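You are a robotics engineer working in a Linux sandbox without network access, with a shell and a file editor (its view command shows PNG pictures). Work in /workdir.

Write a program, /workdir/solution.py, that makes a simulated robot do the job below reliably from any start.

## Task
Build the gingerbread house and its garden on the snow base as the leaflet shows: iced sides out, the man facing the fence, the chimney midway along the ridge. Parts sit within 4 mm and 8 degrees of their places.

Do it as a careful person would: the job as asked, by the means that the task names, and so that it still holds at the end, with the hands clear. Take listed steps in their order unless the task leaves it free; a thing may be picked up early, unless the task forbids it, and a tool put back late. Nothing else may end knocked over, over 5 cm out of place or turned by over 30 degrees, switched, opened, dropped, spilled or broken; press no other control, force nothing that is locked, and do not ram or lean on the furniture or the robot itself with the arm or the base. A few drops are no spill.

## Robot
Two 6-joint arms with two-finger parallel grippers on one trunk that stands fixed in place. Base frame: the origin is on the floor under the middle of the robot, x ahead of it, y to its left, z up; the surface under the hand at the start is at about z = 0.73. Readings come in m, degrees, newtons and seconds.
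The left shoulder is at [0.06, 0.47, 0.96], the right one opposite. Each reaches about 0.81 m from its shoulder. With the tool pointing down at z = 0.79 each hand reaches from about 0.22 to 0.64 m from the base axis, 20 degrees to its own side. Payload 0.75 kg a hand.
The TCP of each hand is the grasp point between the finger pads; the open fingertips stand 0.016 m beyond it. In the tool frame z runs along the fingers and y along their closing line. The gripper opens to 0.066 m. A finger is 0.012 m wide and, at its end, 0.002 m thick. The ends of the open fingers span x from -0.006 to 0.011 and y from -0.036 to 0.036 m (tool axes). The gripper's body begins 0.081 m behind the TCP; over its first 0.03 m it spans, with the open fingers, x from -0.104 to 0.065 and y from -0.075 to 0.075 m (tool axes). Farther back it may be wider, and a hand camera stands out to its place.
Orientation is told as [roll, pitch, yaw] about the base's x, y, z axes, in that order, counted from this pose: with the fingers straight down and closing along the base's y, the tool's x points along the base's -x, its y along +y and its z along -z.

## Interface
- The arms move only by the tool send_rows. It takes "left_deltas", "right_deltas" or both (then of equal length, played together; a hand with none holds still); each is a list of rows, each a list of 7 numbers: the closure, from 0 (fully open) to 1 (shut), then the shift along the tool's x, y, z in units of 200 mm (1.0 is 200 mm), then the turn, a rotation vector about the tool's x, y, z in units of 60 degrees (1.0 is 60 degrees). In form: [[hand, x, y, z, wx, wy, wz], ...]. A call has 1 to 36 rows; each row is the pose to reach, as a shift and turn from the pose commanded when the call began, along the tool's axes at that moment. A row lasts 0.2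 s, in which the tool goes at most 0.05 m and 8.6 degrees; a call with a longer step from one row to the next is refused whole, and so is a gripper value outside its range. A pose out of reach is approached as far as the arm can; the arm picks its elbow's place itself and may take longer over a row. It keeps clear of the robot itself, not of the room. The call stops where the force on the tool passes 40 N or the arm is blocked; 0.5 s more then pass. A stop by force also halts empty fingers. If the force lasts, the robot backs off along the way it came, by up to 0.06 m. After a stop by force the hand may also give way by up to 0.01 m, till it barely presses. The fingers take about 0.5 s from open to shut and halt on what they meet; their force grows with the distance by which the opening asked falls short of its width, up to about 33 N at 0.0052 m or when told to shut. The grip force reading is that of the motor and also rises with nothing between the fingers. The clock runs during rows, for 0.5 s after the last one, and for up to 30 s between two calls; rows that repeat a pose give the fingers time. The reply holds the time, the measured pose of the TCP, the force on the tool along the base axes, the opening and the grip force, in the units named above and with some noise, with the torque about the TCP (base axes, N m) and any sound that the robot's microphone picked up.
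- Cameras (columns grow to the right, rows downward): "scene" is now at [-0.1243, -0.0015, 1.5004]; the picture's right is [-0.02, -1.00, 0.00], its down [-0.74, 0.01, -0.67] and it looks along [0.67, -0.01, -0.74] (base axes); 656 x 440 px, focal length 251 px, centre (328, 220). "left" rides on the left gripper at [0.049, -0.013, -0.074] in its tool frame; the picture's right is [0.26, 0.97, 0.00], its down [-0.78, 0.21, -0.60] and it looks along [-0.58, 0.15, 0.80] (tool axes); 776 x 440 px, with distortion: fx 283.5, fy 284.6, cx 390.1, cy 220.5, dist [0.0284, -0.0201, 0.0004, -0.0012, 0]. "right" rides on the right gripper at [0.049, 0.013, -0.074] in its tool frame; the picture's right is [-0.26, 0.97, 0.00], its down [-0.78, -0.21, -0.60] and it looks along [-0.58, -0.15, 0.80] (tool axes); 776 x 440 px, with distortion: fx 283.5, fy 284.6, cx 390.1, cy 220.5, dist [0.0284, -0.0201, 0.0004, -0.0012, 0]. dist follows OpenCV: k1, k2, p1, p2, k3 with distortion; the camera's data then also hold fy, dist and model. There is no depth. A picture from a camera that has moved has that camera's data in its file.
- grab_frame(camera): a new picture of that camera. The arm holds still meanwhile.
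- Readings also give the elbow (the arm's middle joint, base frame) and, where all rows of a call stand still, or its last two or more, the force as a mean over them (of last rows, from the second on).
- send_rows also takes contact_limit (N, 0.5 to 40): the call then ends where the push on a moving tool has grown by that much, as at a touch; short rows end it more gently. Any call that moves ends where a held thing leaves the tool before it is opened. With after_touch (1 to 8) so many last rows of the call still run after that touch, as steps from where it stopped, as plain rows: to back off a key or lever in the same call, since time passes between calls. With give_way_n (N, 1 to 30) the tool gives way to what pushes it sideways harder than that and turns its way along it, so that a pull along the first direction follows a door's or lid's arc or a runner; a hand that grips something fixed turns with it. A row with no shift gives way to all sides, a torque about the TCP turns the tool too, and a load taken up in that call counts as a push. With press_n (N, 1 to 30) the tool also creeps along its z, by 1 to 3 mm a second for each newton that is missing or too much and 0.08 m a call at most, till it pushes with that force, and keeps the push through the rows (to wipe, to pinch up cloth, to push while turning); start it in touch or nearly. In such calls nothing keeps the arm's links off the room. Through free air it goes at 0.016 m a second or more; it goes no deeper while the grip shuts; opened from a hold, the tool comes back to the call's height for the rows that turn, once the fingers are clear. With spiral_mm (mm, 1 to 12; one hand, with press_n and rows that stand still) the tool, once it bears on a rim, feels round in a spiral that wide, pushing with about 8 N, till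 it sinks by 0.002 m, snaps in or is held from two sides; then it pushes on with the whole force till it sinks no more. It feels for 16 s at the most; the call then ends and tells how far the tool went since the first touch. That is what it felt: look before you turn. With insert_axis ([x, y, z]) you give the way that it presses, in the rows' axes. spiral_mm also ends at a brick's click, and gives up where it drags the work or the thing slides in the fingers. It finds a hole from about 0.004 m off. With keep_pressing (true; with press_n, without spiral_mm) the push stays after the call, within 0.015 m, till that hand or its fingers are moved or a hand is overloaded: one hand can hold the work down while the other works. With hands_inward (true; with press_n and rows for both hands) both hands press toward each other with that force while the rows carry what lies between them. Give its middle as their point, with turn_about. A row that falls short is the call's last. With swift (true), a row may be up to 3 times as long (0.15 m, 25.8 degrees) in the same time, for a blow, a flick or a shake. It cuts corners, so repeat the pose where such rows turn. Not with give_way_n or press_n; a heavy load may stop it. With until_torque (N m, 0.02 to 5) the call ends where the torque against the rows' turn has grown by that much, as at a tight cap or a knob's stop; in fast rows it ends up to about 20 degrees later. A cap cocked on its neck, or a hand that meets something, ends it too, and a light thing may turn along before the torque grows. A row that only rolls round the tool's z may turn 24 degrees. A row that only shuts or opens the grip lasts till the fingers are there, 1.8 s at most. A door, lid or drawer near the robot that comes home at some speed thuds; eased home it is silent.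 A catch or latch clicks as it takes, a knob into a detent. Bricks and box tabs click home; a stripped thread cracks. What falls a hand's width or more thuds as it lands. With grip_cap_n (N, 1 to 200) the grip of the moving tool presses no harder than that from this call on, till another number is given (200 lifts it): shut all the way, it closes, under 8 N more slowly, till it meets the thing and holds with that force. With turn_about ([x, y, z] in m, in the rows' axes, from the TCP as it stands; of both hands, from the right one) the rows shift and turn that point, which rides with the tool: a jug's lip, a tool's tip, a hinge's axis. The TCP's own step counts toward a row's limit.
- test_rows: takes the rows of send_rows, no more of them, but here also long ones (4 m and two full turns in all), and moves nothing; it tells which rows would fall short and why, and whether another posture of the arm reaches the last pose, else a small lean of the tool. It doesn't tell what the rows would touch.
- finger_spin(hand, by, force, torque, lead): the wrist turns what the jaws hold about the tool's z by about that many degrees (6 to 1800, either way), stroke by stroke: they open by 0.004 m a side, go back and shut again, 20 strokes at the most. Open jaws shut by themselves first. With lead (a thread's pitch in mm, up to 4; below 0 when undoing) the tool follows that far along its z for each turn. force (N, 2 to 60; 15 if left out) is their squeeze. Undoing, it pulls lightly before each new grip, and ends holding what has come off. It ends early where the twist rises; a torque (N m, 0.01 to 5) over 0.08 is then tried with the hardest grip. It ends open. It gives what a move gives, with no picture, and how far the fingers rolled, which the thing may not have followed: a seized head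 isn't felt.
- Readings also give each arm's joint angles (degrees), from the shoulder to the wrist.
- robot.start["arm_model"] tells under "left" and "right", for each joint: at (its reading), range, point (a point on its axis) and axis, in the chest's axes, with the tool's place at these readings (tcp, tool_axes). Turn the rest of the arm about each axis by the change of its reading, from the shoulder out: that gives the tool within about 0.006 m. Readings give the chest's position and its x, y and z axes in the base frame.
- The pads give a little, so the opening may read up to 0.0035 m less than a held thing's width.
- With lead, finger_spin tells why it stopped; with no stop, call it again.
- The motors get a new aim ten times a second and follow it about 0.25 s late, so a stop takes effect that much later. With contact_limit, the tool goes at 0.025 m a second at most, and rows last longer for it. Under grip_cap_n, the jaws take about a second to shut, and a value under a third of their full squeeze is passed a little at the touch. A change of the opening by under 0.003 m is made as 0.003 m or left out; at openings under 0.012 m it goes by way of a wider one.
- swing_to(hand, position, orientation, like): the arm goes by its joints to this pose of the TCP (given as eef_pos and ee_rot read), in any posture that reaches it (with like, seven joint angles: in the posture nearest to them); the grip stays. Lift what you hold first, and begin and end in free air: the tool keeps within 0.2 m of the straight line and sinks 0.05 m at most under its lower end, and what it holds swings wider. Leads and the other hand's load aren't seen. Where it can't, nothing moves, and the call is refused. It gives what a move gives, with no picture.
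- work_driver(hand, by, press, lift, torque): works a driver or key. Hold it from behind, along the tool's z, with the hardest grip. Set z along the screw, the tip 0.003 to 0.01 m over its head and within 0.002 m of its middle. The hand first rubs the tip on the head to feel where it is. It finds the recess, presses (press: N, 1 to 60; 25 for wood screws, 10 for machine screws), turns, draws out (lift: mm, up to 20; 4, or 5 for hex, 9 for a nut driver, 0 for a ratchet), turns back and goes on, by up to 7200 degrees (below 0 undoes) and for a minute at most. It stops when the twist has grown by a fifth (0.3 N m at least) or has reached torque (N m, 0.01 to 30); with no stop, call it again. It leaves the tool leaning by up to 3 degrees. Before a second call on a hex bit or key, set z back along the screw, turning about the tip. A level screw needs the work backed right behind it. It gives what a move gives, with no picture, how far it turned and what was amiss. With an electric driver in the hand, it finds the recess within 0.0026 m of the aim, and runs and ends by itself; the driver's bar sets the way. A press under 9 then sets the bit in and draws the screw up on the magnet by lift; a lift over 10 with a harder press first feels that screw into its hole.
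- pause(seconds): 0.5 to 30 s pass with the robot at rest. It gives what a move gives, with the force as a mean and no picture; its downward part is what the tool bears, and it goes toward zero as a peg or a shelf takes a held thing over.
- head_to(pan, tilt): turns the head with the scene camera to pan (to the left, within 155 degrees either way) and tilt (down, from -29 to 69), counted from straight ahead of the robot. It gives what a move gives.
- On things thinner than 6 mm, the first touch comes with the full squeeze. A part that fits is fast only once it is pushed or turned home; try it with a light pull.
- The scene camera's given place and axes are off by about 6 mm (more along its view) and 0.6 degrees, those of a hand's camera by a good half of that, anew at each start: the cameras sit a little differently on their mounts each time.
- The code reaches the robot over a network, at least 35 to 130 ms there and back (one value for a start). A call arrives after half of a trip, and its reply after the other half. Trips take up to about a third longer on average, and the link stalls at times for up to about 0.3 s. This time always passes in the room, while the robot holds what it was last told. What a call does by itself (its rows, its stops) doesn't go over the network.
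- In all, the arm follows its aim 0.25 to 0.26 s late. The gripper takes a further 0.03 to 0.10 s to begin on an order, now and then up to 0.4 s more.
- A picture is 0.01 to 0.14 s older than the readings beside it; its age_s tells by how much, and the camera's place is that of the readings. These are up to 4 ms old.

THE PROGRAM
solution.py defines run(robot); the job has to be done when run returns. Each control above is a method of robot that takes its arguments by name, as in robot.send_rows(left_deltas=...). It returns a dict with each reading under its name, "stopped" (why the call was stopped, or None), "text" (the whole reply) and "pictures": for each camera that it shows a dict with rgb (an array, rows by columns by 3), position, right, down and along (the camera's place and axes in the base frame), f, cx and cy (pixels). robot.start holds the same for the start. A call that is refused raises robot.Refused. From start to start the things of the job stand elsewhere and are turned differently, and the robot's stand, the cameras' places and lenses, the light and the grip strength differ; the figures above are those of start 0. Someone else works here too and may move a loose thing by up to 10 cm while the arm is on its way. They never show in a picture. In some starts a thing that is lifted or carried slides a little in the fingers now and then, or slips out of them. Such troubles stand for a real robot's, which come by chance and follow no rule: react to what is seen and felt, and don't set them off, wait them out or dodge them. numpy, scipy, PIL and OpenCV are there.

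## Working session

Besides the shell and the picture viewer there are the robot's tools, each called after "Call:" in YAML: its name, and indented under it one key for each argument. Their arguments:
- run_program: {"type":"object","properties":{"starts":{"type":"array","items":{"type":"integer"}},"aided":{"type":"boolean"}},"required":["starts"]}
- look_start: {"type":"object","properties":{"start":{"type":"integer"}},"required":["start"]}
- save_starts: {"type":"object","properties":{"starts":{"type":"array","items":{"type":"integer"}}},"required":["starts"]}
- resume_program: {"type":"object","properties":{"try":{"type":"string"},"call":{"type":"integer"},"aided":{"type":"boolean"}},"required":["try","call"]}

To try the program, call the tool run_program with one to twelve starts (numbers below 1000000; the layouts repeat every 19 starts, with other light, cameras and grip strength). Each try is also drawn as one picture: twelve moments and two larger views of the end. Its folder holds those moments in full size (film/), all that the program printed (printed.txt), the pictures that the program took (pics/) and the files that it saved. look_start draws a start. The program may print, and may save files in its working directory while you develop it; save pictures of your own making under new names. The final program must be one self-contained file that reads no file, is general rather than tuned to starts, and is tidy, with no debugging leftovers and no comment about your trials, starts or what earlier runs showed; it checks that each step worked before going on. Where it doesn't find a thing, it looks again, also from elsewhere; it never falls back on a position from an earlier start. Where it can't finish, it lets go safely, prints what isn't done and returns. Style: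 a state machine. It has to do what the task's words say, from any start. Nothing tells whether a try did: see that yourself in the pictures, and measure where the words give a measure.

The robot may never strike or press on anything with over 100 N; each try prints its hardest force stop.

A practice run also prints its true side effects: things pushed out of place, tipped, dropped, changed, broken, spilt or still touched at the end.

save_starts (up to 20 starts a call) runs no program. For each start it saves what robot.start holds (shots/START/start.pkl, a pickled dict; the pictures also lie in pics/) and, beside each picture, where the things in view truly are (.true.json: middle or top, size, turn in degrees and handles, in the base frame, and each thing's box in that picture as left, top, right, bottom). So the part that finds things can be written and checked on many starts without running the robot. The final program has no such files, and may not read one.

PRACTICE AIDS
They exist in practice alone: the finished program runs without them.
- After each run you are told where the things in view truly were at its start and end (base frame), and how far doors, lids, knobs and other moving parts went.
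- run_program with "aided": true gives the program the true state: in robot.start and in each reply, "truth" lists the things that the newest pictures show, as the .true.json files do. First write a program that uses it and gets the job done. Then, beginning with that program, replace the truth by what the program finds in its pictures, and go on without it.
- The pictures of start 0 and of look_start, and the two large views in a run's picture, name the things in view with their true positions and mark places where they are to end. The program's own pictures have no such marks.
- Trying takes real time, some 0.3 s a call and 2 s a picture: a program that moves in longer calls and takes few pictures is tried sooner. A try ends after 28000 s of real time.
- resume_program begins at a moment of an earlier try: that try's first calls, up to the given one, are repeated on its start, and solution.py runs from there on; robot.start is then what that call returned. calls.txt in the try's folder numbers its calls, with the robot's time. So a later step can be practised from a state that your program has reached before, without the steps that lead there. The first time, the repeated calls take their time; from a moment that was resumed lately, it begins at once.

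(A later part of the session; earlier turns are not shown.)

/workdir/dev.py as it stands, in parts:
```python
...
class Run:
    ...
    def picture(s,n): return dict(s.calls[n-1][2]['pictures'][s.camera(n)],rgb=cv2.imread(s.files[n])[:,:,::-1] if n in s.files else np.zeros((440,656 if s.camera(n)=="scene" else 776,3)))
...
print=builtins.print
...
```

View /workdir/tmp/m.png

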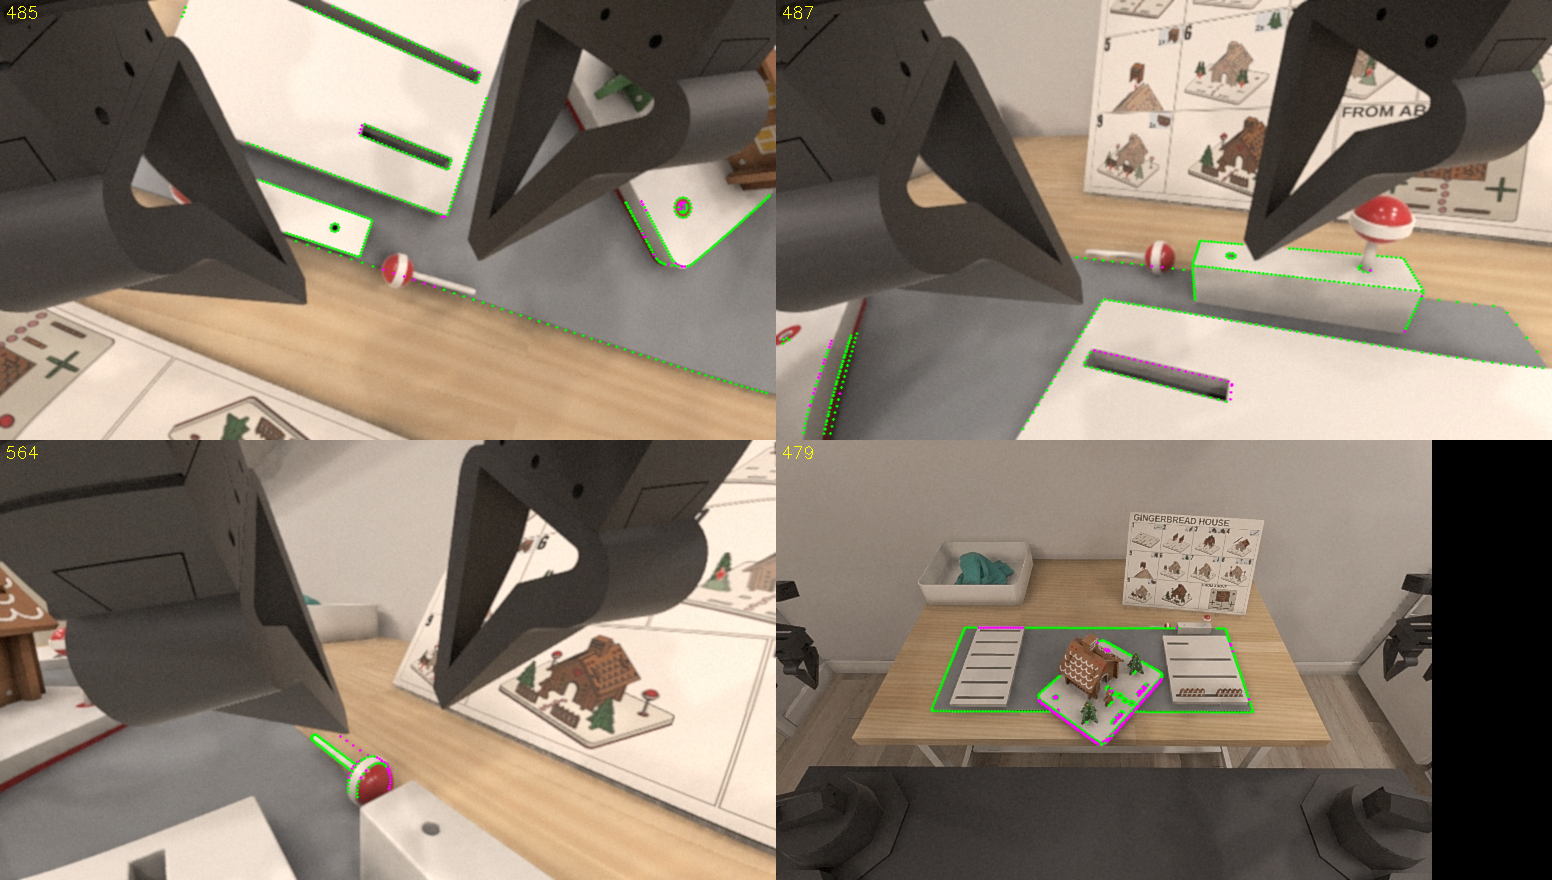

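```bash
cd /workdir && cat src/g_planning.py
```

```text
# ---------------------------------------------------------------- planning

def leaned(hand, tool, pivot, most=50.0, elbow=34.0, hinge=None):
    """The pose, leaning toward the shoulder about a point as little as reach asks, and that lean."""
    axis = unit(np.cross(pivot - SHOULDER[hand.name], Z))
    axis = axis if hinge is None else hinge * np.sign(hinge @ axis)

    def reaches(angle):
        q = backward(hand.name, turn_about(pivot, axis, angle) @ tool)
        return q is not None and np.degrees(q[2]) >= elbow

    low, high = 0.0, 0.0 if reaches(0) else most
    while high - low > 0.2:
        middle = (low + high) / 2
        low, high = (low, middle) if reaches(middle) else (middle, high)
    return turn_about(pivot, axis, high) @ tool, high


def above(hand, point, height, swivel=0.0):
    """A pose that looks down on a point, with the camera on the shoulder's side or swivelled."""
    outward = np.degrees(np.arctan2(*(point - SHOULDER[hand.name])[1::-1]))
    tool = shift(*point + Z * height) @ turn(Z, outward + swivel) @ pose(FINGERS_DOWN)
    return leaned(hand, tool, np.array(point, float), elbow=45.0)[0]


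def gazing(hand, point, azimuth, elevation, distance, overhand=False):
    """A pose whose camera sees a point past the finger tips, from under the hand or over it."""
    eye = camera_mount(hand.name)[:3, 3]
    sight = unit(TIP - eye)
    slant = np.degrees(np.arctan2(-sight[0], sight[2])) * (1 if overhand else -1)
    tool = turn(Z, azimuth) @ turn(Y, elevation - 90 - slant) @ turn(Z, 180 * overhand) @ pose(FINGERS_DOWN)
    return shift(*point) @ tool @ shift(*-eye - distance * sight)


def strain(q):
    """A cost for a posture near the ends of the joints' ranges."""
    if joint_margin(q) < 0:
        return np.inf
    degrees = np.degrees(q)
    return (max(0, 50 - degrees[2]) / 14) ** 2 + (max(0, 35 - degrees[4]) / 10) ** 2 \
        + (max(0, 12 - joint_margin(q)) / 6) ** 2 + (degrees[5] / 250) ** 2


class Obstacles:
    """Convex solids to keep clear of, each given as (pose, hulls)."""

    def __init__(self, solids):
        self.solids = [(inverse(place), hull, carry(place, hull.skin)) for place, hulls in solids for hull in hulls]
        self.bounds = np.array([(skin.min(0), skin.max(0)) for _, _, skin in self.solids])

    def clearance(self, solids, enough=20.0):
        """The least distance from other convex solids, up to enough."""
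        least = enough
        for place, hulls in solids:
            into = inverse(place)
            for hull in hulls:
                corners = carry(place, hull.corners)
                apart = np.maximum(self.bounds[:, 0] - corners.max(0), corners.min(0) - self.bounds[:, 1])
                for k in np.flatnonzero(apart.max(1) < least):
                    frame, other, skin = self.solids[k]
                    least = min(least, hull.distance(carry(into, skin)).min(),
                                other.distance(carry(frame, corners)).min())
        return least


TRUNK = Obstacles([(np.eye(4), PLATFORM)])


def scenery(world, but=()):
    """All that stands on the table now."""
    return [(thing.world(), [thing.hull]) for thing in world.standing_things(but)] + [(np.eye(4), PLATFORM)]


def route(rig, hand, goal):
    """A joint path to a pose that keeps the arm and its load clear, no higher than need be."""
    start, other = hand.tool.world(), rig.world.other(hand)
    things, other_arm = Obstacles(scenery(rig.world, [hand.held])), Obstacles(other.body())
    berth = 8 if other.held else 20

    def room(tool):
        solids = hand.body(tool) + ([(tool @ hand.held.local, [hand.held.hull])] if hand.held else [])
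        return min(things.clearance(solids), other_arm.clearance(solids, 20 + berth) - berth)

    def risk(path):
        """Whether a path touches something, and how much room it lacks for comfort."""
        lacks = []
        for tool in (hand.tool_at(q) for q in paced(hand.name, path, 12.0)):
            near = [(free, np.linalg.norm(tool[:2, 3] - end[:2, 3])) for end, free in ends]
            least = min([2.0] + [free - 4 + 0.1 * away for free, away in near])
            comfort = min([16.0] + [free - 1.5 + 0.25 * away for free, away in near])
            lacks.append(np.array([least, comfort]) - room(tool))
        touch, lack = np.max(lacks, axis=0)
        return touch > 0, lack

    def via(tool, height, inward):
        if not height:
            return tool
        aside = inward * unit((SHOULDER[hand.name] - tool[:3, 3]) * (1, 1, 0))
        tool = shift(*aside + Z * max(0, height - tool[2, 3])) @ tool
        return leaned(hand, tool, tool[:3, 3], elbow=26.0)[0]

    if joint_margin(hand.solve(goal)) < -3:
        raise NoWay("out of reach")
    if not other.held and other_arm.clearance(hand.body(goal), berth) < berth:
        raise NoWay("the other arm is in the way")
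    ends, options = [(start, room(start)), (goal, room(goal))], []
    heights = min(start[2, 3], goal[2, 3]) + np.arange(30, 300, 30)
    for leave, arrive, height in [(0, 0, 0), *product((0, 130), (0, 130), heights)]:
        try:
            path = rig.line(hand, via(start, height, leave))
            last = rig.line(hand, goal, start=via(goal, height, arrive))
        except NoWay:
            continue
        path += list(np.linspace(path[-1], last[0], 12)[1:-1]) + last
        if min(joint_margin(q) for q in path) > min(-3, joint_margin(path[0]) - 1):
            touches, lack = risk(path)
            options.append((touches, lack + (leave + arrive) / 130, len(options), path))
            if not touches and lack <= 0 or height == heights[-1] and min(options)[:2] < (False, 5):
                break
    if not options or min(options)[0]:
        raise NoWay("no clear way")
    return min(options)[3]


class Spot:
    """Where a part goes and how it is held on its way there.

    It comes in along its own `way` from `hover` mm off, and its point `lead` engages over the last
    `depth` mm. The finger tips hold it `grip` mm above its foot. It fits onto its `mates`, and it
    is let go in the pose `let_go` so that the fingers clear the parts that stand `close`. One hand
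    may put it in one of the `stopovers` for the other to take it from there.
    """

    def __init__(self, name, kind, local, hand, grip, depth=11.0, hover=28.0, way=-Y, lead=(0, -11, 0), mates=(),
                 spins=(0,)):
        self.name, self.kind, self.local, self.hand, self.grip = name, kind, local, hand, grip
        self.depth, self.hover, self.way, self.lead = depth, hover, way, np.array(lead, float)
        self.mates, self.spins, self.close, self.stopovers, self.let_go = mates, spins, (), (), np.eye(4)
        self.slant, self.most_tries = {"roof": (3.0, 7), "lollipop": (4.2, 40)}.get(kind, (6.0, 7))
        self.part, self.done, self.tries = None, False, 0

    def ready(self):
        return all(mate.done for mate in self.mates)

    def variants(self):
        """The poses that look alike."""
        return [self.local @ turn(self.way, angle) for angle in self.spins]

    def nearest(self, local):
        return min(self.variants(), key=lambda variant: gap(variant, local)[1])

    def short(self, variant, back):
        """A variant's pose so far back from where it is let go."""
        return self.local @ shift(*-self.way * back) @ self.let_go @ inverse(self.local) @ variant

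    def drift(self):
        """How far the parts that it fits onto stand beside their places, where it meets them."""
        point = carry(self.local, self.lead)
        drifts = [carry(mate.part.local @ inverse(mate.nearest(mate.part.local)), point) - point
                  for mate in self.mates]
        return np.mean(drifts or [np.zeros(3)], axis=0) * (1, 1, 0)

    def error(self, part, base):
        """The distance and angle by which a part is out of this place."""
        local = inverse(base.world()) @ part.world()
        twist = to_twist(inverse(self.nearest(local) @ shift(*part.middle)) @ local @ shift(*part.middle))
        if self.kind == "lollipop":
            twist[5] = 0
        return np.linalg.norm(twist[:3]), np.degrees(np.linalg.norm(twist[3:]))

    def holds(self, part, base, leeway=0.0):
        """Whether a part sits well in this place, with so many mm and degrees more allowed."""
        distance, angle = self.error(part, base)
        return distance < 3.2 + leeway and angle < self.slant + leeway


SIDES = {-1: "left", 1: "right"}


def house():
    """The places of the house's parts, in the order of the leaflet's steps."""
    walls = [Spot(f"{side} wall", "wall", standing(45 * s, 35, 0, 90 * s), "left", 44) for s, side in SIDES.items()]
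    gables = [Spot(kind, kind, standing(0, y, 0, yaw), "left", 92, depth=33.0, hover=76.0, lead=(0, 16, 0), mates=walls)
              for kind, y, yaw in (("back gable", 75, 180), ("front gable", -5, 0))]
    roofs = [Spot(f"{SIDES[s]} roof panel", "roof", on_slope(s), "left", grip, depth=10.0, way=-Z, lead=(0, 45, -3),
                  mates=gables) for s, grip in ((-1, 74), (1, 80))]
    roofs[1].close, roofs[1].let_go = roofs[:1], turn_about((0, 10, -3), X, 6.5)
    chimney = Spot("chimney", "chimney", standing(0, 35, 113.5, 0), "right", 23, depth=9.0, lead=(0, 5, 0),
                   mates=roofs, spins=(0, 180))
    chimney.let_go = shift(y=2)
    return walls + gables + roofs + [chimney]


def garden():
    """The places of the garden's parts, in the order of the leaflet's steps."""
    forks = {s: Spot(f"{side} forked tree half", "forked tree", standing(102 * s, -40, 0, 0), "right", 16,
                     spins=(0, 180)) for s, side in SIDES.items()}
    points = [Spot(f"{side} pointed tree half", "pointed tree", standing(102 * s, -40, 0, 90), "right", 51, depth=24.0,
                   hover=60.0, lead=(0, 14, 0), mates=[forks[s]], spins=(0, 180)) for s, side in SIDES.items()]
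    for spot in points:
        spot.close, spot.let_go = spot.mates, shift(y=12)
    man = Spot("man", "man", standing(-36, -52, 0, 0), "right", 33)
    man.let_go = turn_about((0, -5, 0), X, 5)
    sweets = [Spot(f"{SIDES[s]} lollipop", "lollipop", shift(108 * s, 70, 46), "right", 0, depth=10.8, way=-Z,
                   lead=(0, 0, -58), spins=range(0, 360, 15)) for s in (1, -1)]
    sweets[0].stopovers = sweets[1:]
    for spot in sweets:
        spot.let_go = shift(z=1.2)
    fences = [Spot(f"{side} fence", "fence", standing(56 * s, -95, 0, 0), "right", 13) for s, side in SIDES.items()]
    return [*forks.values(), *points, man, *sweets, *fences]


class Grasp:
    """The tool's pose in a part's frame, and the part's width between the fingers.

    The tool may lean by `give` degrees to reach the part, and `sink` so far beyond it as to feel
    the top that it lies on. Only a `final` grasp puts a part in its place.
    """

    def __init__(self, tool, width, cost, play=16.0, give=0.0, sink=0.0, final=False):
        self.tool, self.width, self.cost, self.opening = tool, width, cost, width + play
        self.give, self.sink, self.final = give, sink, final

    def depth(self, part):
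        """How far the fingers reach over the part."""
        points = carry(inverse(self.tool), part.hull.skin)
        return TIP[2] - points[np.abs(points[:, 0]) < 30, 2].min()

    def sweep(self):
        """The gripper on the part, and on its way to and from it."""
        return [solid for back, opening in ((0, self.width), (0, self.opening), (25, self.opening))
                for solid in gripper(self.tool @ shift(z=-back), opening)]


ON_BALL = shift(-TIP[0], 0, -10)


def pinch(tips, bearing, facing):
    """The tool with its tips at a point of a plate's faces; at a bearing of 0 it comes from the top."""
    return shift(*tips) @ turn(Z, bearing) @ turn(X, 90) @ turn(Z, facing) @ shift(*-TIP)


def grasps(spot):
    """The ways to hold a part so that it can be put in this place."""
    if spot.kind == "lollipop":
        return [Grasp(turn(Z, twirl) @ turn(X, 180) @ turn(Y, -tilt) @ ON_BALL, 22.0, (tilt / 35) ** 2, final=True)
                for twirl in range(0, 360, 15) for tilt in range(0, 51, 10)]
    found, (play, give) = [], (30.0, 22.0) if "gable" in spot.kind else (16.0, 10.0)
    for facing in (0, 90, 180, 270) if spot.kind == "chimney" else (0, 180):
        width = (32.0 if facing % 180 else 24.0) if spot.kind == "chimney" else 6.0
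        for tilt, higher in product(range(-40, 41, 5), (0, 5, 10) if spot.kind == "man" else (0,)):
            tool = pinch((0, spot.grip + higher), 0, facing) @ turn_about(TIP, Y, -tilt)
            cost = (tilt / (32 if tilt > 0 else 20)) ** 2 + (higher / 8) ** 2
            found.append(Grasp(tool, width, cost, play, give, final=True))
    return found


# Where a part that lies flat can be pinched by its edges: middle, closing direction, width, play.
EDGES = {"wall": [((s * 50.1, 48), 0, 11.8, 5.5) for s in (-1, 1)],
         "back gable": [((s * 54.6, 17), 0, 10.8, 5.5) for s in (-1, 1)],
         "roof": [((s * 51.1, 45), 0, 13.8, 5.5) for s in (-1, 1)],
         "forked tree": [((0, 22), 0, 43, 14), ((0, -7), 0, 28, 14)],
         "pointed tree": [((0, 22), 0, 43, 14), ((0, 41), 0, 30, 14)],
         "man": [((0, 32), 0, 39, 14), ((0, 47), 0, 19, 12), ((0, 4), 0, 28, 14),
                 *(((s * 15.5, 32), 90, 10, 11) for s in (-1, 1)), *(((s * 15, 18.5), 90, 37, 12) for s in (-1, 1))],
         "fence": [((x, 11), 90, 44, 14) for x in (-13, 0, 13)]}
EDGES["front gable"] = EDGES["back gable"] + [((s * 37, 18), 0, 46, 12) for s in (-1, 1)]


def edge_grasps(part):
    found, angles = [], list(product(range(-40, 41, 10), range(-18, 19, 6), (0, 180), (0, 180)))
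    for (middle, closing, width, play), (tilt, sway, side, flip) in product(EDGES.get(part.name, ()), angles):
        rise = np.sin(np.radians(np.abs([tilt, sway])))
        depth = 2.5 - 5.2 * rise[0] - (width + play) / 2 * rise[1]
        if (width + play / 2) * rise[1] < 3.5:
            tool = (shift(*middle) @ turn(Z, closing - 90 + flip) @ turn(Y, side) @ shift(z=depth)
                    @ turn(X, sway) @ turn(Y, tilt) @ shift(*-TIP))
            cost = 1 + (tilt / 25) ** 2 + (sway / 9) ** 2 + np.linalg.norm(middle - part.middle[:2]) / 30
            found.append(Grasp(tool, width, cost, play, sink=2.0))
    return found


def face_grasps(part):
    """Grasps of a part's faces, or of a lollipop's band from the side of its stick."""
    if part.name == "lollipop":
        return [Grasp(turn(Z, twirl) @ turn(X, 180) @ turn(Y, tilt) @ shift(z=4) @ shift(*-TIP), 22.0, 0.5, play=12.0)
                for twirl, tilt in product(range(0, 360, 15), range(120, 241, 15))]
    found, slab, steps = [], part.pieces[0], np.arange(-90.0, 90)
    for bearing, aside in product(range(0, 360, 30), range(-36, 37, 12)):
        across, back = turn(Z, bearing)[:2, :2].T
        line = part.middle[:2] + aside * across - np.outer(steps, back)
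        solid = np.all([slab.colour_at(slab.lower, line + side * across) >= 0 for side in (-3, 3)], axis=0)
< truncated lines 293-425 >
...d.tool, 0) + (place[2, 3] - 890) / 70, place) for place in places]
    places = [(cost + effort(giver, place @ hold.tool, 50), place) for cost, place in places if cost < 8]
    meetings = [(cost + more + effort(taker, place @ grasp.tool, 0, 70), grasp, place)
                for cost, grasp in sorted(options, key=lambda entry: entry[0])[:8] for more, place in places]
    return cheapest(meetings, meeting)[1]


def plan_showing(world, holder):
    """The poses of a hand and of the idle one in which the latter's camera faces the held part's iced side."""
    part, viewer, obstacles = holder.held, world.other(holder), Obstacles(scenery(world, [holder.held]))
    options, point = [], np.array([max(350.0, world.mat_edge + 50), 0, 960])
    for azimuth, elevation, overhand in product(range(0, 360, 20), range(-30, 61, 15), (False, True)):
        vantage = gazing(viewer, point, azimuth, elevation, 230, overhand)
        normal = unit(carry(vantage, viewer.camera.local[:3, 3]) - point)
        across, cost = unit(np.cross(Z, normal)), strain(viewer.solve(vantage))
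        facing = pose(np.c_[across, np.cross(normal, across), normal], point)
        for twirl, slant in product(range(0, 360, 20), (-30, 0, 30)) if cost < 8 else ():
            tool = facing @ turn(X, slant) @ turn(Z, twirl) @ shift(*-part.middle) @ inverse(part.local)
            options.append((cost + strain(holder.solve(tool)) + abs(slant) / 30, tool, vantage))

    def crowded(tool, vantage):
        arms = holder.body(tool) + [(tool @ part.local, [part.hull])], viewer.body(vantage, FULL_OPENING)
        room = min(Obstacles(arms[0]).clearance(arms[1], 50), obstacles.clearance(arms[0] + arms[1], 50))
        return crowding(room / 3 - 8)

    return cheapest(options, crowded)[1]


def plan_set_down(world, hand):
    """The tool's pose that brings the held part down onto a free, level patch."""
    part, options = hand.held, []
    standing = Obstacles(scenery(world, [part, world.mat, world.table, world.base, *world.racks.values()])
                         + world.other(hand).body())
    everything = Obstacles(scenery(world, [part]))
    points = carry(world.mat.world(), lifted(np.mgrid[-120:121:40, -360:361:40].reshape(2, -1).T, 0))
    for point, swivel in product(np.c_[points[:, :2], world.heights(points[:, :2])], (-60, 0, 60)):
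        tool = above(hand, point, 40.0, swivel)
        lowest = min(carry(tool @ part.local, part.hull.corners)[:, 2].min(), carry(tool, TIP)[2] - 3)
        tool = shift(z=point[2] + 1.5 - lowest) @ tool
        options.append((strain(hand.solve(tool)) + np.linalg.norm((point - SHOULDER[hand.name])[:2]) / 100, tool))

    def crowded(tool):
        solids = hand.body(tool) + [(tool @ part.local, [part.hull])]
        return crowding(standing.clearance(solids, 72) / 8 - 1) if everything.clearance(solids, 1) > 0 else np.inf

    return cheapest(options, crowded)[1]


def plan_watch(world, worker, part, place, tools):
    """Poses for the idle hand, best first, whose camera adds to what the worker's tells of a part.

    The worker takes these tool poses, and holds the part at that place in the first of them.
    """
    watcher = world.other(worker)
    near_worker = Obstacles([solid for tool in tools for solid in worker.body(tool, worker.grasp.opening)])
    near_things = Obstacles(scenery(world))
    fixed = [(thing.world(), thing.pieces) for thing in world.things if thing.located and thing is not part]
    fixed += worker.body(tools[0])

    def information(hand, tool, more=()):
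        into = inverse(tool @ hand.camera.local)
        others = [(into @ where, pieces) for where, pieces in [*fixed, *more]]
        return Outline(hand.view, into @ place, part.pieces, others, limit=80).information(into @ place)

    known = information(worker, tools[0]) / 4 + np.linalg.inv(about(part.middle, spread(3, 5)))
    levers = np.array([adjoint(shift(*-corner))[:3] for corner in part.hull.corners])
    point, options = carry(place, part.middle) - 12 * Z, []
    views = product(range(0, 360, 20), (22, 32, 42), (165, 200, 245, 290), (False, True))
    for k, tool in enumerate([watcher.tool.world()] + [gazing(watcher, point, *view) for view in views]):
        cost = strain(watcher.solve(tool)) / 2 + 0.7 * bool(k)
        if cost < np.inf:
            body = watcher.body(tool, FULL_OPENING)
            cost += crowding((near_worker.clearance(body, 45) - 20) / 2.5)
            cost += crowding(near_things.clearance(body, 30) - 18)
        if cost < 8:
            doubt = np.linalg.inv(known + information(watcher, tool, body))
            options.append((cost + 2 * np.log(np.einsum("pij,jk,pik->p", levers, doubt, levers).mean()), k, tool))
    return [tool for _, _, tool in sorted(options)]


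def in_sight(view, solids, points):
    """Which points, given like the solids in a camera's frame, it shows well."""
    shown = (points[:, 2] > 40) & view.inside(view.pixels(points), 25) & (np.linalg.norm(points, axis=1) < 420)
    shown[shown] = cast(points[shown], solids)[0] > 0.98
    return shown


def plan_look(world, points, weights, earlier=()):
    """Hands and poses, best first, that show the most weight of some points, from a new side."""
    points, weights = points[np.argsort(-weights)[:250]], np.sort(weights)[::-1][:250]
    nearness = np.exp(-(np.linalg.norm(points[:, None] - points, axis=-1) / 90) ** 2)
    target, options = points[(nearness @ weights).argmax()], []
    things = [(thing.world(), thing.pieces) for thing in world.standing_things([world.table, world.backdrop])]
    obstacles = Obstacles(scenery(world))
    for hand, *view in product(world.hands.values(), range(0, 360, 30), (40, 60, 80), (195, 260), (False, True)):
        tool = gazing(hand, target, *view)
        cost = strain(hand.solve(tool)) / 2 + view[2] / 130 + (80 - view[1]) / 60
        if cost < 8:
            body, camera = hand.body(tool, FULL_OPENING), tool @ hand.camera.local
            cost += crowding(obstacles.clearance(body, 30) - 18)
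            cost += sum(4 * np.exp((unit(eye - target) @ unit(camera[:3, 3] - target) - 1) * 6) for eye in earlier)
        if cost < 12:
            solids = [(inverse(camera) @ place, pieces) for place, pieces in things + body]
            shown = in_sight(hand.view, solids, carry(inverse(camera), points))
            options.append((cost - 6 * np.log(weights @ shown + 1e-9), len(options), hand, tool))
    return [option[2:] for option in sorted(options)]


class Search:
    """Points on the table, weighted by how likely a missing part is to lie there unseen.

    Its berths are the free slots and seats, in the racks and on the base, that it may have fallen into.
    """

    def __init__(self, world, part, spots, overview, cameras):
        grid = carry(world.mat.world(), lifted(np.mgrid[-200:241:16, -480:481:16].reshape(2, -1).T, 0))[:, :2]
        self.world, self.part, self.points = world, part, np.c_[grid, world.heights(grid) + 6]
        self.least = 60 if part.name == "lollipop" else part.radius ** 2 / 8
        self.cameras, self.patches, self.clues = cameras, [], None
        self.weights = self.round(part.centre(), 60)
        for _, point in overview.blobs(part.colour, 2 * self.least):
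            self.weights += self.round(point, 25) * 3
        berths = [world.racks[rack].world() @ local for kind, rack, local in PACKING if kind == part.name]
        berths += [world.base.world() @ spot.local for spot in spots if spot.kind == part.name]
        twins = [other.world() for other in world.parts if other.located and other.name == part.name]
        self.berths = [berth for berth in berths if all(gap(berth, twin)[0] > 30 for twin in twins)]

    def round(self, point, radius):
        return 1 / (1 + (np.linalg.norm((self.points - point)[:, :2], axis=1) / radius) ** 2) ** 2

    def take_in(self, clues):
        """Ticks off what a picture shows; tells whether it holds a new patch of the part's colour."""
        self.clues = clues
        self.cameras.append(clues.camera)
        self.weights[in_sight(clues.view, clues.solids, carry(inverse(clues.camera), self.points))] *= 0.05
        blobs = sorted(clues.blobs(self.part.colour, self.least), key=lambda blob: -blob[0])
        patches = [point for _, point in blobs] + [carry(berth, self.part.middle) for berth in self.berths
                                                   if self.world.fit(self.part, [clues], berth) > 5]
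        patches = [point for point in patches if self.round(point, 20).max() > 0.5
                   and all(np.linalg.norm(point - old) > 25 for old in self.patches)]
        self.patches += patches[:1]
        return bool(patches)


# The base is slid into each arm's reach by shut finger tips that sit in two of its free slots:
# those of the trees, the fences or the walls. The x of each of these poses runs along its slot.
SLOTS = [shift(side * x, y, -6) @ turn(Z, side * yaw) for side in (-1, 1)
         for x, y, yaw in ((106, -40, 0), (68, -95, 0), (45, 19, 90), (45, 51, 90))]
STAGES = {"left": (112.0, -90.0), "right": (0.0, -38.0)}


def sidestep(world, base):
    """How far along y the base has to go from a pose to be clear of both racks."""
    low, high = (pick(carry(world.racks[name].world(), world.racks[name].hull.corners)[:, 1])
                 for pick, name in ((max, "garden rack"), (min, "plate rack")))
    half = carry(base, world.base.hull.corners)[:, 1].max() - base[1, 3] + 8
    return np.clip(base[1, 3], low + half, high - half) - base[1, 3]


def stage(world, name):
    """Where the base has to be for one hand to build on it."""
    y, yaw = STAGES[name]
    base = shift(np.clip(world.mat_edge + 68, 425, 458), y, world.mat.world()[2, 3] + BASE_THICKNESS) @ turn(Z, yaw)
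    return shift(y=sidestep(world, base)) @ base


def slide_path(world, start, goal, swing):
    """Poses of the base on its way to a goal's position, turning by a swing and keeping between the racks."""
    shares = np.linspace(0, 1, int(max(abs(swing) / 4, gap(start, goal)[0] / 9)) + 2)
    straight = [shift(*(goal - start)[:2, 3] * k) @ start @ turn(Z, swing * k) for k in shares]
    return [shift(y=sidestep(world, base) * min(1, 6 * k)) @ base for k, base in zip(shares, straight)]


class Pin:
    """How one hand's shut fingers stand in a slot of the base."""

    def __init__(self, hand, slot, flip, tilt, sway):
        self.hand, self.slot, self.point = hand, slot, slot[:3, 3]
        self.name, self.seat, self.level = (hand.name, *self.point), self.point[2], self.point[2]
        self.cost = (tilt / 25) ** 2 + (sway / 10) ** 2
        self.local = slot @ turn(X, sway) @ turn(Y, tilt) @ turn(Z, flip) @ pose(FINGERS_DOWN) @ shift(*-TIP)

    def tool(self, base):
        return leaned(self.hand, base @ self.local, carry(base, self.point), 40.0, 42.0)[0]

    def height(self, base):
        """How far the finger tips are over the base's top."""
        return carry(inverse(base.world()) @ self.hand.tool.world(), TIP)[2]

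    def engaged(self, base):
        return self.height(base) <= 1

    def follow(self, base, path):
        """Joint poses that take the base along a path; pushing outward digs the tips in, so they then aim higher."""
        tip = carry(base.world(), self.point)
        outward = (carry(path[-1], self.point) - tip) @ unit((tip - SHOULDER[self.hand.name]) * (1, 1, 0))
        lift = self.level - self.point[2] + np.clip(outward / 5, -1.5, 2.5)
        return [self.hand.solve(shift(z=lift) @ self.tool(place)) for place in path]

    def bear_lightly(self, base):
        """Aims lower where the tips ride up, and higher where they bear so hard that the mat might come along."""
        rise = max(self.height(base) - self.seat - 1, 0)
        self.level += np.clip((self.hand.push[2] - 3) / 4 - rise / 2, -1.5, 2)

    def rate(self, path, built):
        """Adds the cost of following the base, on which the built parts stand."""
        self.tools = [self.tool(base) for base in path]
        joints = [self.hand.solve(tool) for tool in self.tools]
        self.cost += max(strain(q) for q in joints)
        if self.cost < np.inf:
            in_base = [inverse(base) @ tool for base, tool in zip(path, self.tools)]
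            leans = np.array([tool[:3, 2] @ self.slot[:3, :2] for tool in in_base])
            self.cost += ((leans / (0.5, 0.25)) ** 2).sum(1).max()
            self.cost += np.inf if abs(leans[0, 1]) > 0.3 or np.abs(np.diff(joints, axis=0)).max() > 2 else 0
        if self.cost < np.inf:
            self.cost += crowding(min(built.clearance(gripper(tool, 0.0), 14) for tool in in_base) - 5)
            self.cost += crowding(min(TRUNK.clearance(gripper(tool, 0.0)) for tool in self.tools) - 8)
        return self


def plan_slide(world, goal, spots, misses):
    """A path of the base toward a goal, as far as two pins can take it, and those pins; it shuns any that missed."""
    start, options = world.base.world(), []
    placed = [(spot.part.local, [spot.part.hull]) for spot in spots if spot.done]
    built = Obstacles(placed + [(shift(z=-100), [world.base.hull])])
    free = [slot for slot in SLOTS if built.clearance([(slot, FINGERS[1][:1])]) > 0]
    wanted = wrap(heading(goal) - heading(start))

    def best_pins(hand, slot, path):
        stances = product((0, 180), range(-30, 31, 15), (0, 12))
        pins = [Pin(hand, slot, *stance).rate(path, built) for stance in stances]
        return sorted((pin for pin in pins if pin.cost < np.inf), key=lambda pin: pin.cost)[:8]

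    def crowded(_, pins):
        (a, b), cost = pins, 0
        entering = [(a.tools[0], shift(z=height) @ b.tools[0], 23) for height in (16, 45)]
        for one, two, berth in (*entering, *zip(a.tools, b.tools, [16] * len(a.tools))):
            if cost < np.inf:
                room = Obstacles(a.hand.body(one, 0.0)).clearance(b.hand.body(two, 0.0), 50)
                cost = max(cost, crowding((room - berth) / 2.5))
        return cost

    for share in (1, 0.75, 0.5, 0.33, 0.2, -0.4):
        if abs(wanted * share) > 115 or share < 0 and abs(wanted) < 130:
            continue
        path = slide_path(world, start, goal, wanted * share)
        few = [path[k] for k in np.linspace(0, len(path) - 1, 4).astype(int)]
        left, right = ([pin for slot in free for pin in best_pins(hand, slot, few)] for hand in world.hands.values())
        for a, b in product(left, right):
            span = np.linalg.norm(a.point - b.point)
            if span > 100 and (carry(start, a.point) - carry(start, b.point))[1] > -60:
                crosswise = abs(a.slot[:, 0] @ b.slot[:, 1])  # tips in such slots tend to ride out in a long turn
                cost = a.cost + b.cost + 12 * (1 - share) + 300 / span + crosswise * (6 + (wanted * share / 18) ** 2)
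                options.append((cost + 8 * (misses[a.name] + misses[b.name]), path, (a, b)))
    found = cheapest(options, crowded)[1]
    if found is None:
        raise NoWay("the base is out of reach")
    return found
```

```bash
cd /workdir && grep -n "^[A-Z]" runs/061_start346/trace.txt | sed -n 75,150p | cut -c1-80; python3 - <<'E'
from dev import *
r=Run('061_start346')
print([ (n,c[0],c[1].get('camera')) for n,c in enumerate(r.calls) if c[0]=='grab_frame' and c[1].get('camera')=='scene'])
E
```

```text
338:RELEASE [chimney] call 300 t=471 real=790 cpu=62
339:INSPECT [chimney] call 302 t=476 real=796 cpu=62
345:CHOOSE [chimney] call 304 t=476 real=800 cpu=63
347:APPROACH [left forked tree half] call 304 t=476 real=800 cpu=63
352:GRIP [left forked tree half] call 308 t=482 real=809 cpu=65
355:STEER [left forked tree half] call 315 t=493 real=822 cpu=65
356:BRING [left forked tree half] call 315 t=493 real=822 cpu=65
357:POST [left forked tree half] call 317 t=500 real=834 cpu=65
361:ALIGN [left forked tree half] call 320 t=508 real=848 cpu=66
367:INSERT [left forked tree half] call 329 t=516 real=861 cpu=67
375:RELEASE [left forked tree half] call 333 t=520 real=876 cpu=67
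376:INSPECT [left forked tree half] call 335 t=525 real=882 cpu=67
380:CHOOSE [left forked tree half] call 337 t=525 real=884 cpu=68
382:APPROACH [right forked tree half] call 337 t=525 real=884 cpu=68
387:GRIP [right forked tree half] call 341 t=534 real=894 cpu=70
390:STEER [right forked tree half] call 346 t=543 real=907 cpu=70
391:BRING [right forked tree half] call 346 t=543 real=907 cpu=70
392:POST [right forked tree half] call 348 t=548 real=917 cpu=70
396:ALIGN [right forked tree half] call 351 t=554 real=930 cpu=71
402:INSERT [right forked tree half] call 360 t=561 real=947 cpu=72
409:RELEASE [right forked tree half] call 363 t=564 real=956 cpu=72
410:INSPECT [right forked tree half] call 365 t=568 real=962 cpu=72
414:CHOOSE [right forked tree half] call 367 t=568 real=964 cpu=73
416:APPROACH [left pointed tree half] call 367 t=568 real=964 cpu=73
421:GRIP [left pointed tree half] call 371 t=575 real=972 cpu=74
424:STEER [left pointed tree half] call 376 t=583 real=985 cpu=74
425:BRING [left pointed tree half] call 376 t=583 real=985 cpu=74
426:POST [left pointed tree half] call 379 t=595 real=1003 cpu=74
431:ALIGN [left pointed tree half] call 382 t=599 real=1012 cpu=75
438:INSERT [left pointed tree half] call 388 t=606 real=1023 cpu=76
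449:RELEASE [left pointed tree half] call 394 t=614 real=1043 cpu=77
450:INSPECT [left pointed tree half] call 396 t=618 real=1050 cpu=77
455:CHOOSE [left pointed tree half] call 398 t=618 real=1053 cpu=78
457:APPROACH [right pointed tree half] call 398 t=618 real=1053 cpu=78
462:GRIP [right pointed tree half] call 403 t=628 real=1064 cpu=79
465:STEER [right pointed tree half] call 408 t=636 real=1077 cpu=79
466:BRING [right pointed tree half] call 408 t=636 real=1077 cpu=79
467:POST [right pointed tree half] call 410 t=642 real=1088 cpu=79
472:ALIGN [right pointed tree half] call 413 t=647 real=1098 cpu=81
479:INSERT [right pointed tree half] call 424 t=658 real=1116 cpu=81
490:RELEASE [right pointed tree half] call 430 t=666 real=1133 cpu=82
491:INSPECT [right pointed tree half] call 432 t=670 real=1138 cpu=82
496:CHOOSE [right pointed tree half] call 434 t=670 real=1140 cpu=83
498:APPROACH [man] call 434 t=670 real=1141 cpu=83
503:GRIP [man] call 439 t=676 real=1147 cpu=84
506:STEER [man] call 444 t=684 real=1157 cpu=84
507:BRING [man] call 444 t=684 real=1157 cpu=84
508:POST [man] call 447 t=695 real=1177 cpu=84
512:ALIGN [man] call 450 t=700 real=1187 cpu=85
518:INSERT [man] call 459 t=708 real=1201 cpu=86
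526:RELEASE [man] call 463 t=712 real=1214 cpu=86
527:INSPECT [man] call 465 t=716 real=1227 cpu=87
531:CHOOSE [man] call 467 t=716 real=1229 cpu=87
532:BEGIN_SEARCH [right lollipop] call 467 t=716 real=1229 cpu=87
535:SCAN [right lollipop] call 470 t=727 real=1238 cpu=88
540:EXAMINE [right lollipop] call 473 t=733 real=1245 cpu=89
550:CHOOSE [right lollipop] call 477 t=742 real=1258 cpu=94
551:BEGIN_SEARCH [right lollipop] call 477 t=742 real=1258 cpu=94
554:SCAN [right lollipop] call 479 t=750 real=1265 cpu=94
559:SCAN [right lollipop] call 481 t=756 real=1271 cpu=95
563:EXAMINE [right lollipop] call 483 t=763 real=1280 cpu=96
574:CHOOSE [right lollipop] call 487 t=777 real=1296 cpu=101
576:APPROACH [right lollipop] call 487 t=777 real=1298 cpu=103
581:GRIP [right lollipop] call 491 t=786 real=1306 cpu=103
584:STEER [right lollipop] call 497 t=795 real=1325 cpu=103
585:BRING [right lollipop] call 497 t=795 real=1325 cpu=103
588:BACK_OFF [right lollipop] call 499 t=798 real=1334 cpu=103
589:STEER [right lollipop] call 501 t=802 real=1347 cpu=103
590:BRING [right lollipop] call 501 t=802 real=1347 cpu=103
591:POST [right lollipop] call 503 t=807 real=1360 cpu=104
595:STEER [right lollipop] call 506 t=813 real=1372 cpu=105
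596:HAND_OVER [right lollipop] call 506 t=813 real=1372 cpu=105
598:APPROACH [right lollipop] call 509 t=831 real=1400 cpu=107
601:GRIP [right lollipop] call 515 t=837 real=1413 cpu=108
604:STEER [right lollipop] call 522 t=847 real=1427 cpu=109
605:HAND_OVER [right lollipop] call 522 t=847 real=1427 cpu=109
[(3, 'grab_frame', 'scene'), (44, 'grab_frame', 'scene'), (55, 'grab_frame', 'scene'), (85, 'grab_frame', 'scene'), (119, 'grab_frame', 'scene'), (157, 'grab_frame', 'scene'), (194, 'grab_frame', 'scene'), (223, 'grab_frame', 'scene'), (272, 'grab_frame', 'scene'), (283, 'grab_frame', 'scene'), (315, 'grab_frame', 'scene'), (346, 'grab_frame', 'scene'), (376, 'grab_frame', 'scene'), (408, 'grab_frame', 'scene'), (444, 'grab_frame', 'scene'), (469, 'grab_frame', 'scene'), (478, 'grab_frame', 'scene'), (497, 'grab_frame', 'scene'), (501, 'grab_frame', 'scene'), (537, 'grab_frame', 'scene'), (573, 'grab_frame', 'scene'), (605, 'grab_frame', 'scene'), (634, 'grab_frame', 'scene')]
```

```bash
cd /workdir && python3 - <<'E'
from dev import *
import numpy as np, cv2
r=Run('061_start346')
ims=[]
for n in (3,44,272,283,315,346,376,408,444,469,478,537):
    try:
        p=r.picture(n+1)
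    except Exception as e:
        print(n,e); continue
    rgb = p['rgb'] if isinstance(p,dict) else p
    im=cv2.resize(np.array(rgb)[130:290,330:520],None,fx=2.5,fy=2.5,interpolation=cv2.INTER_CUBIC)
    cv2.putText(im,str(n+1),(5,20),0,0.7,(255,0,0),2)
    ims.append(im)
rows=[np.hstack(ims[i:i+4]) for i in range(0,len(ims),4)]
cv2.imwrite('tmp/m.png',np.vstack(rows)[:,:,::-1])
E
```

```text
(no output)
```

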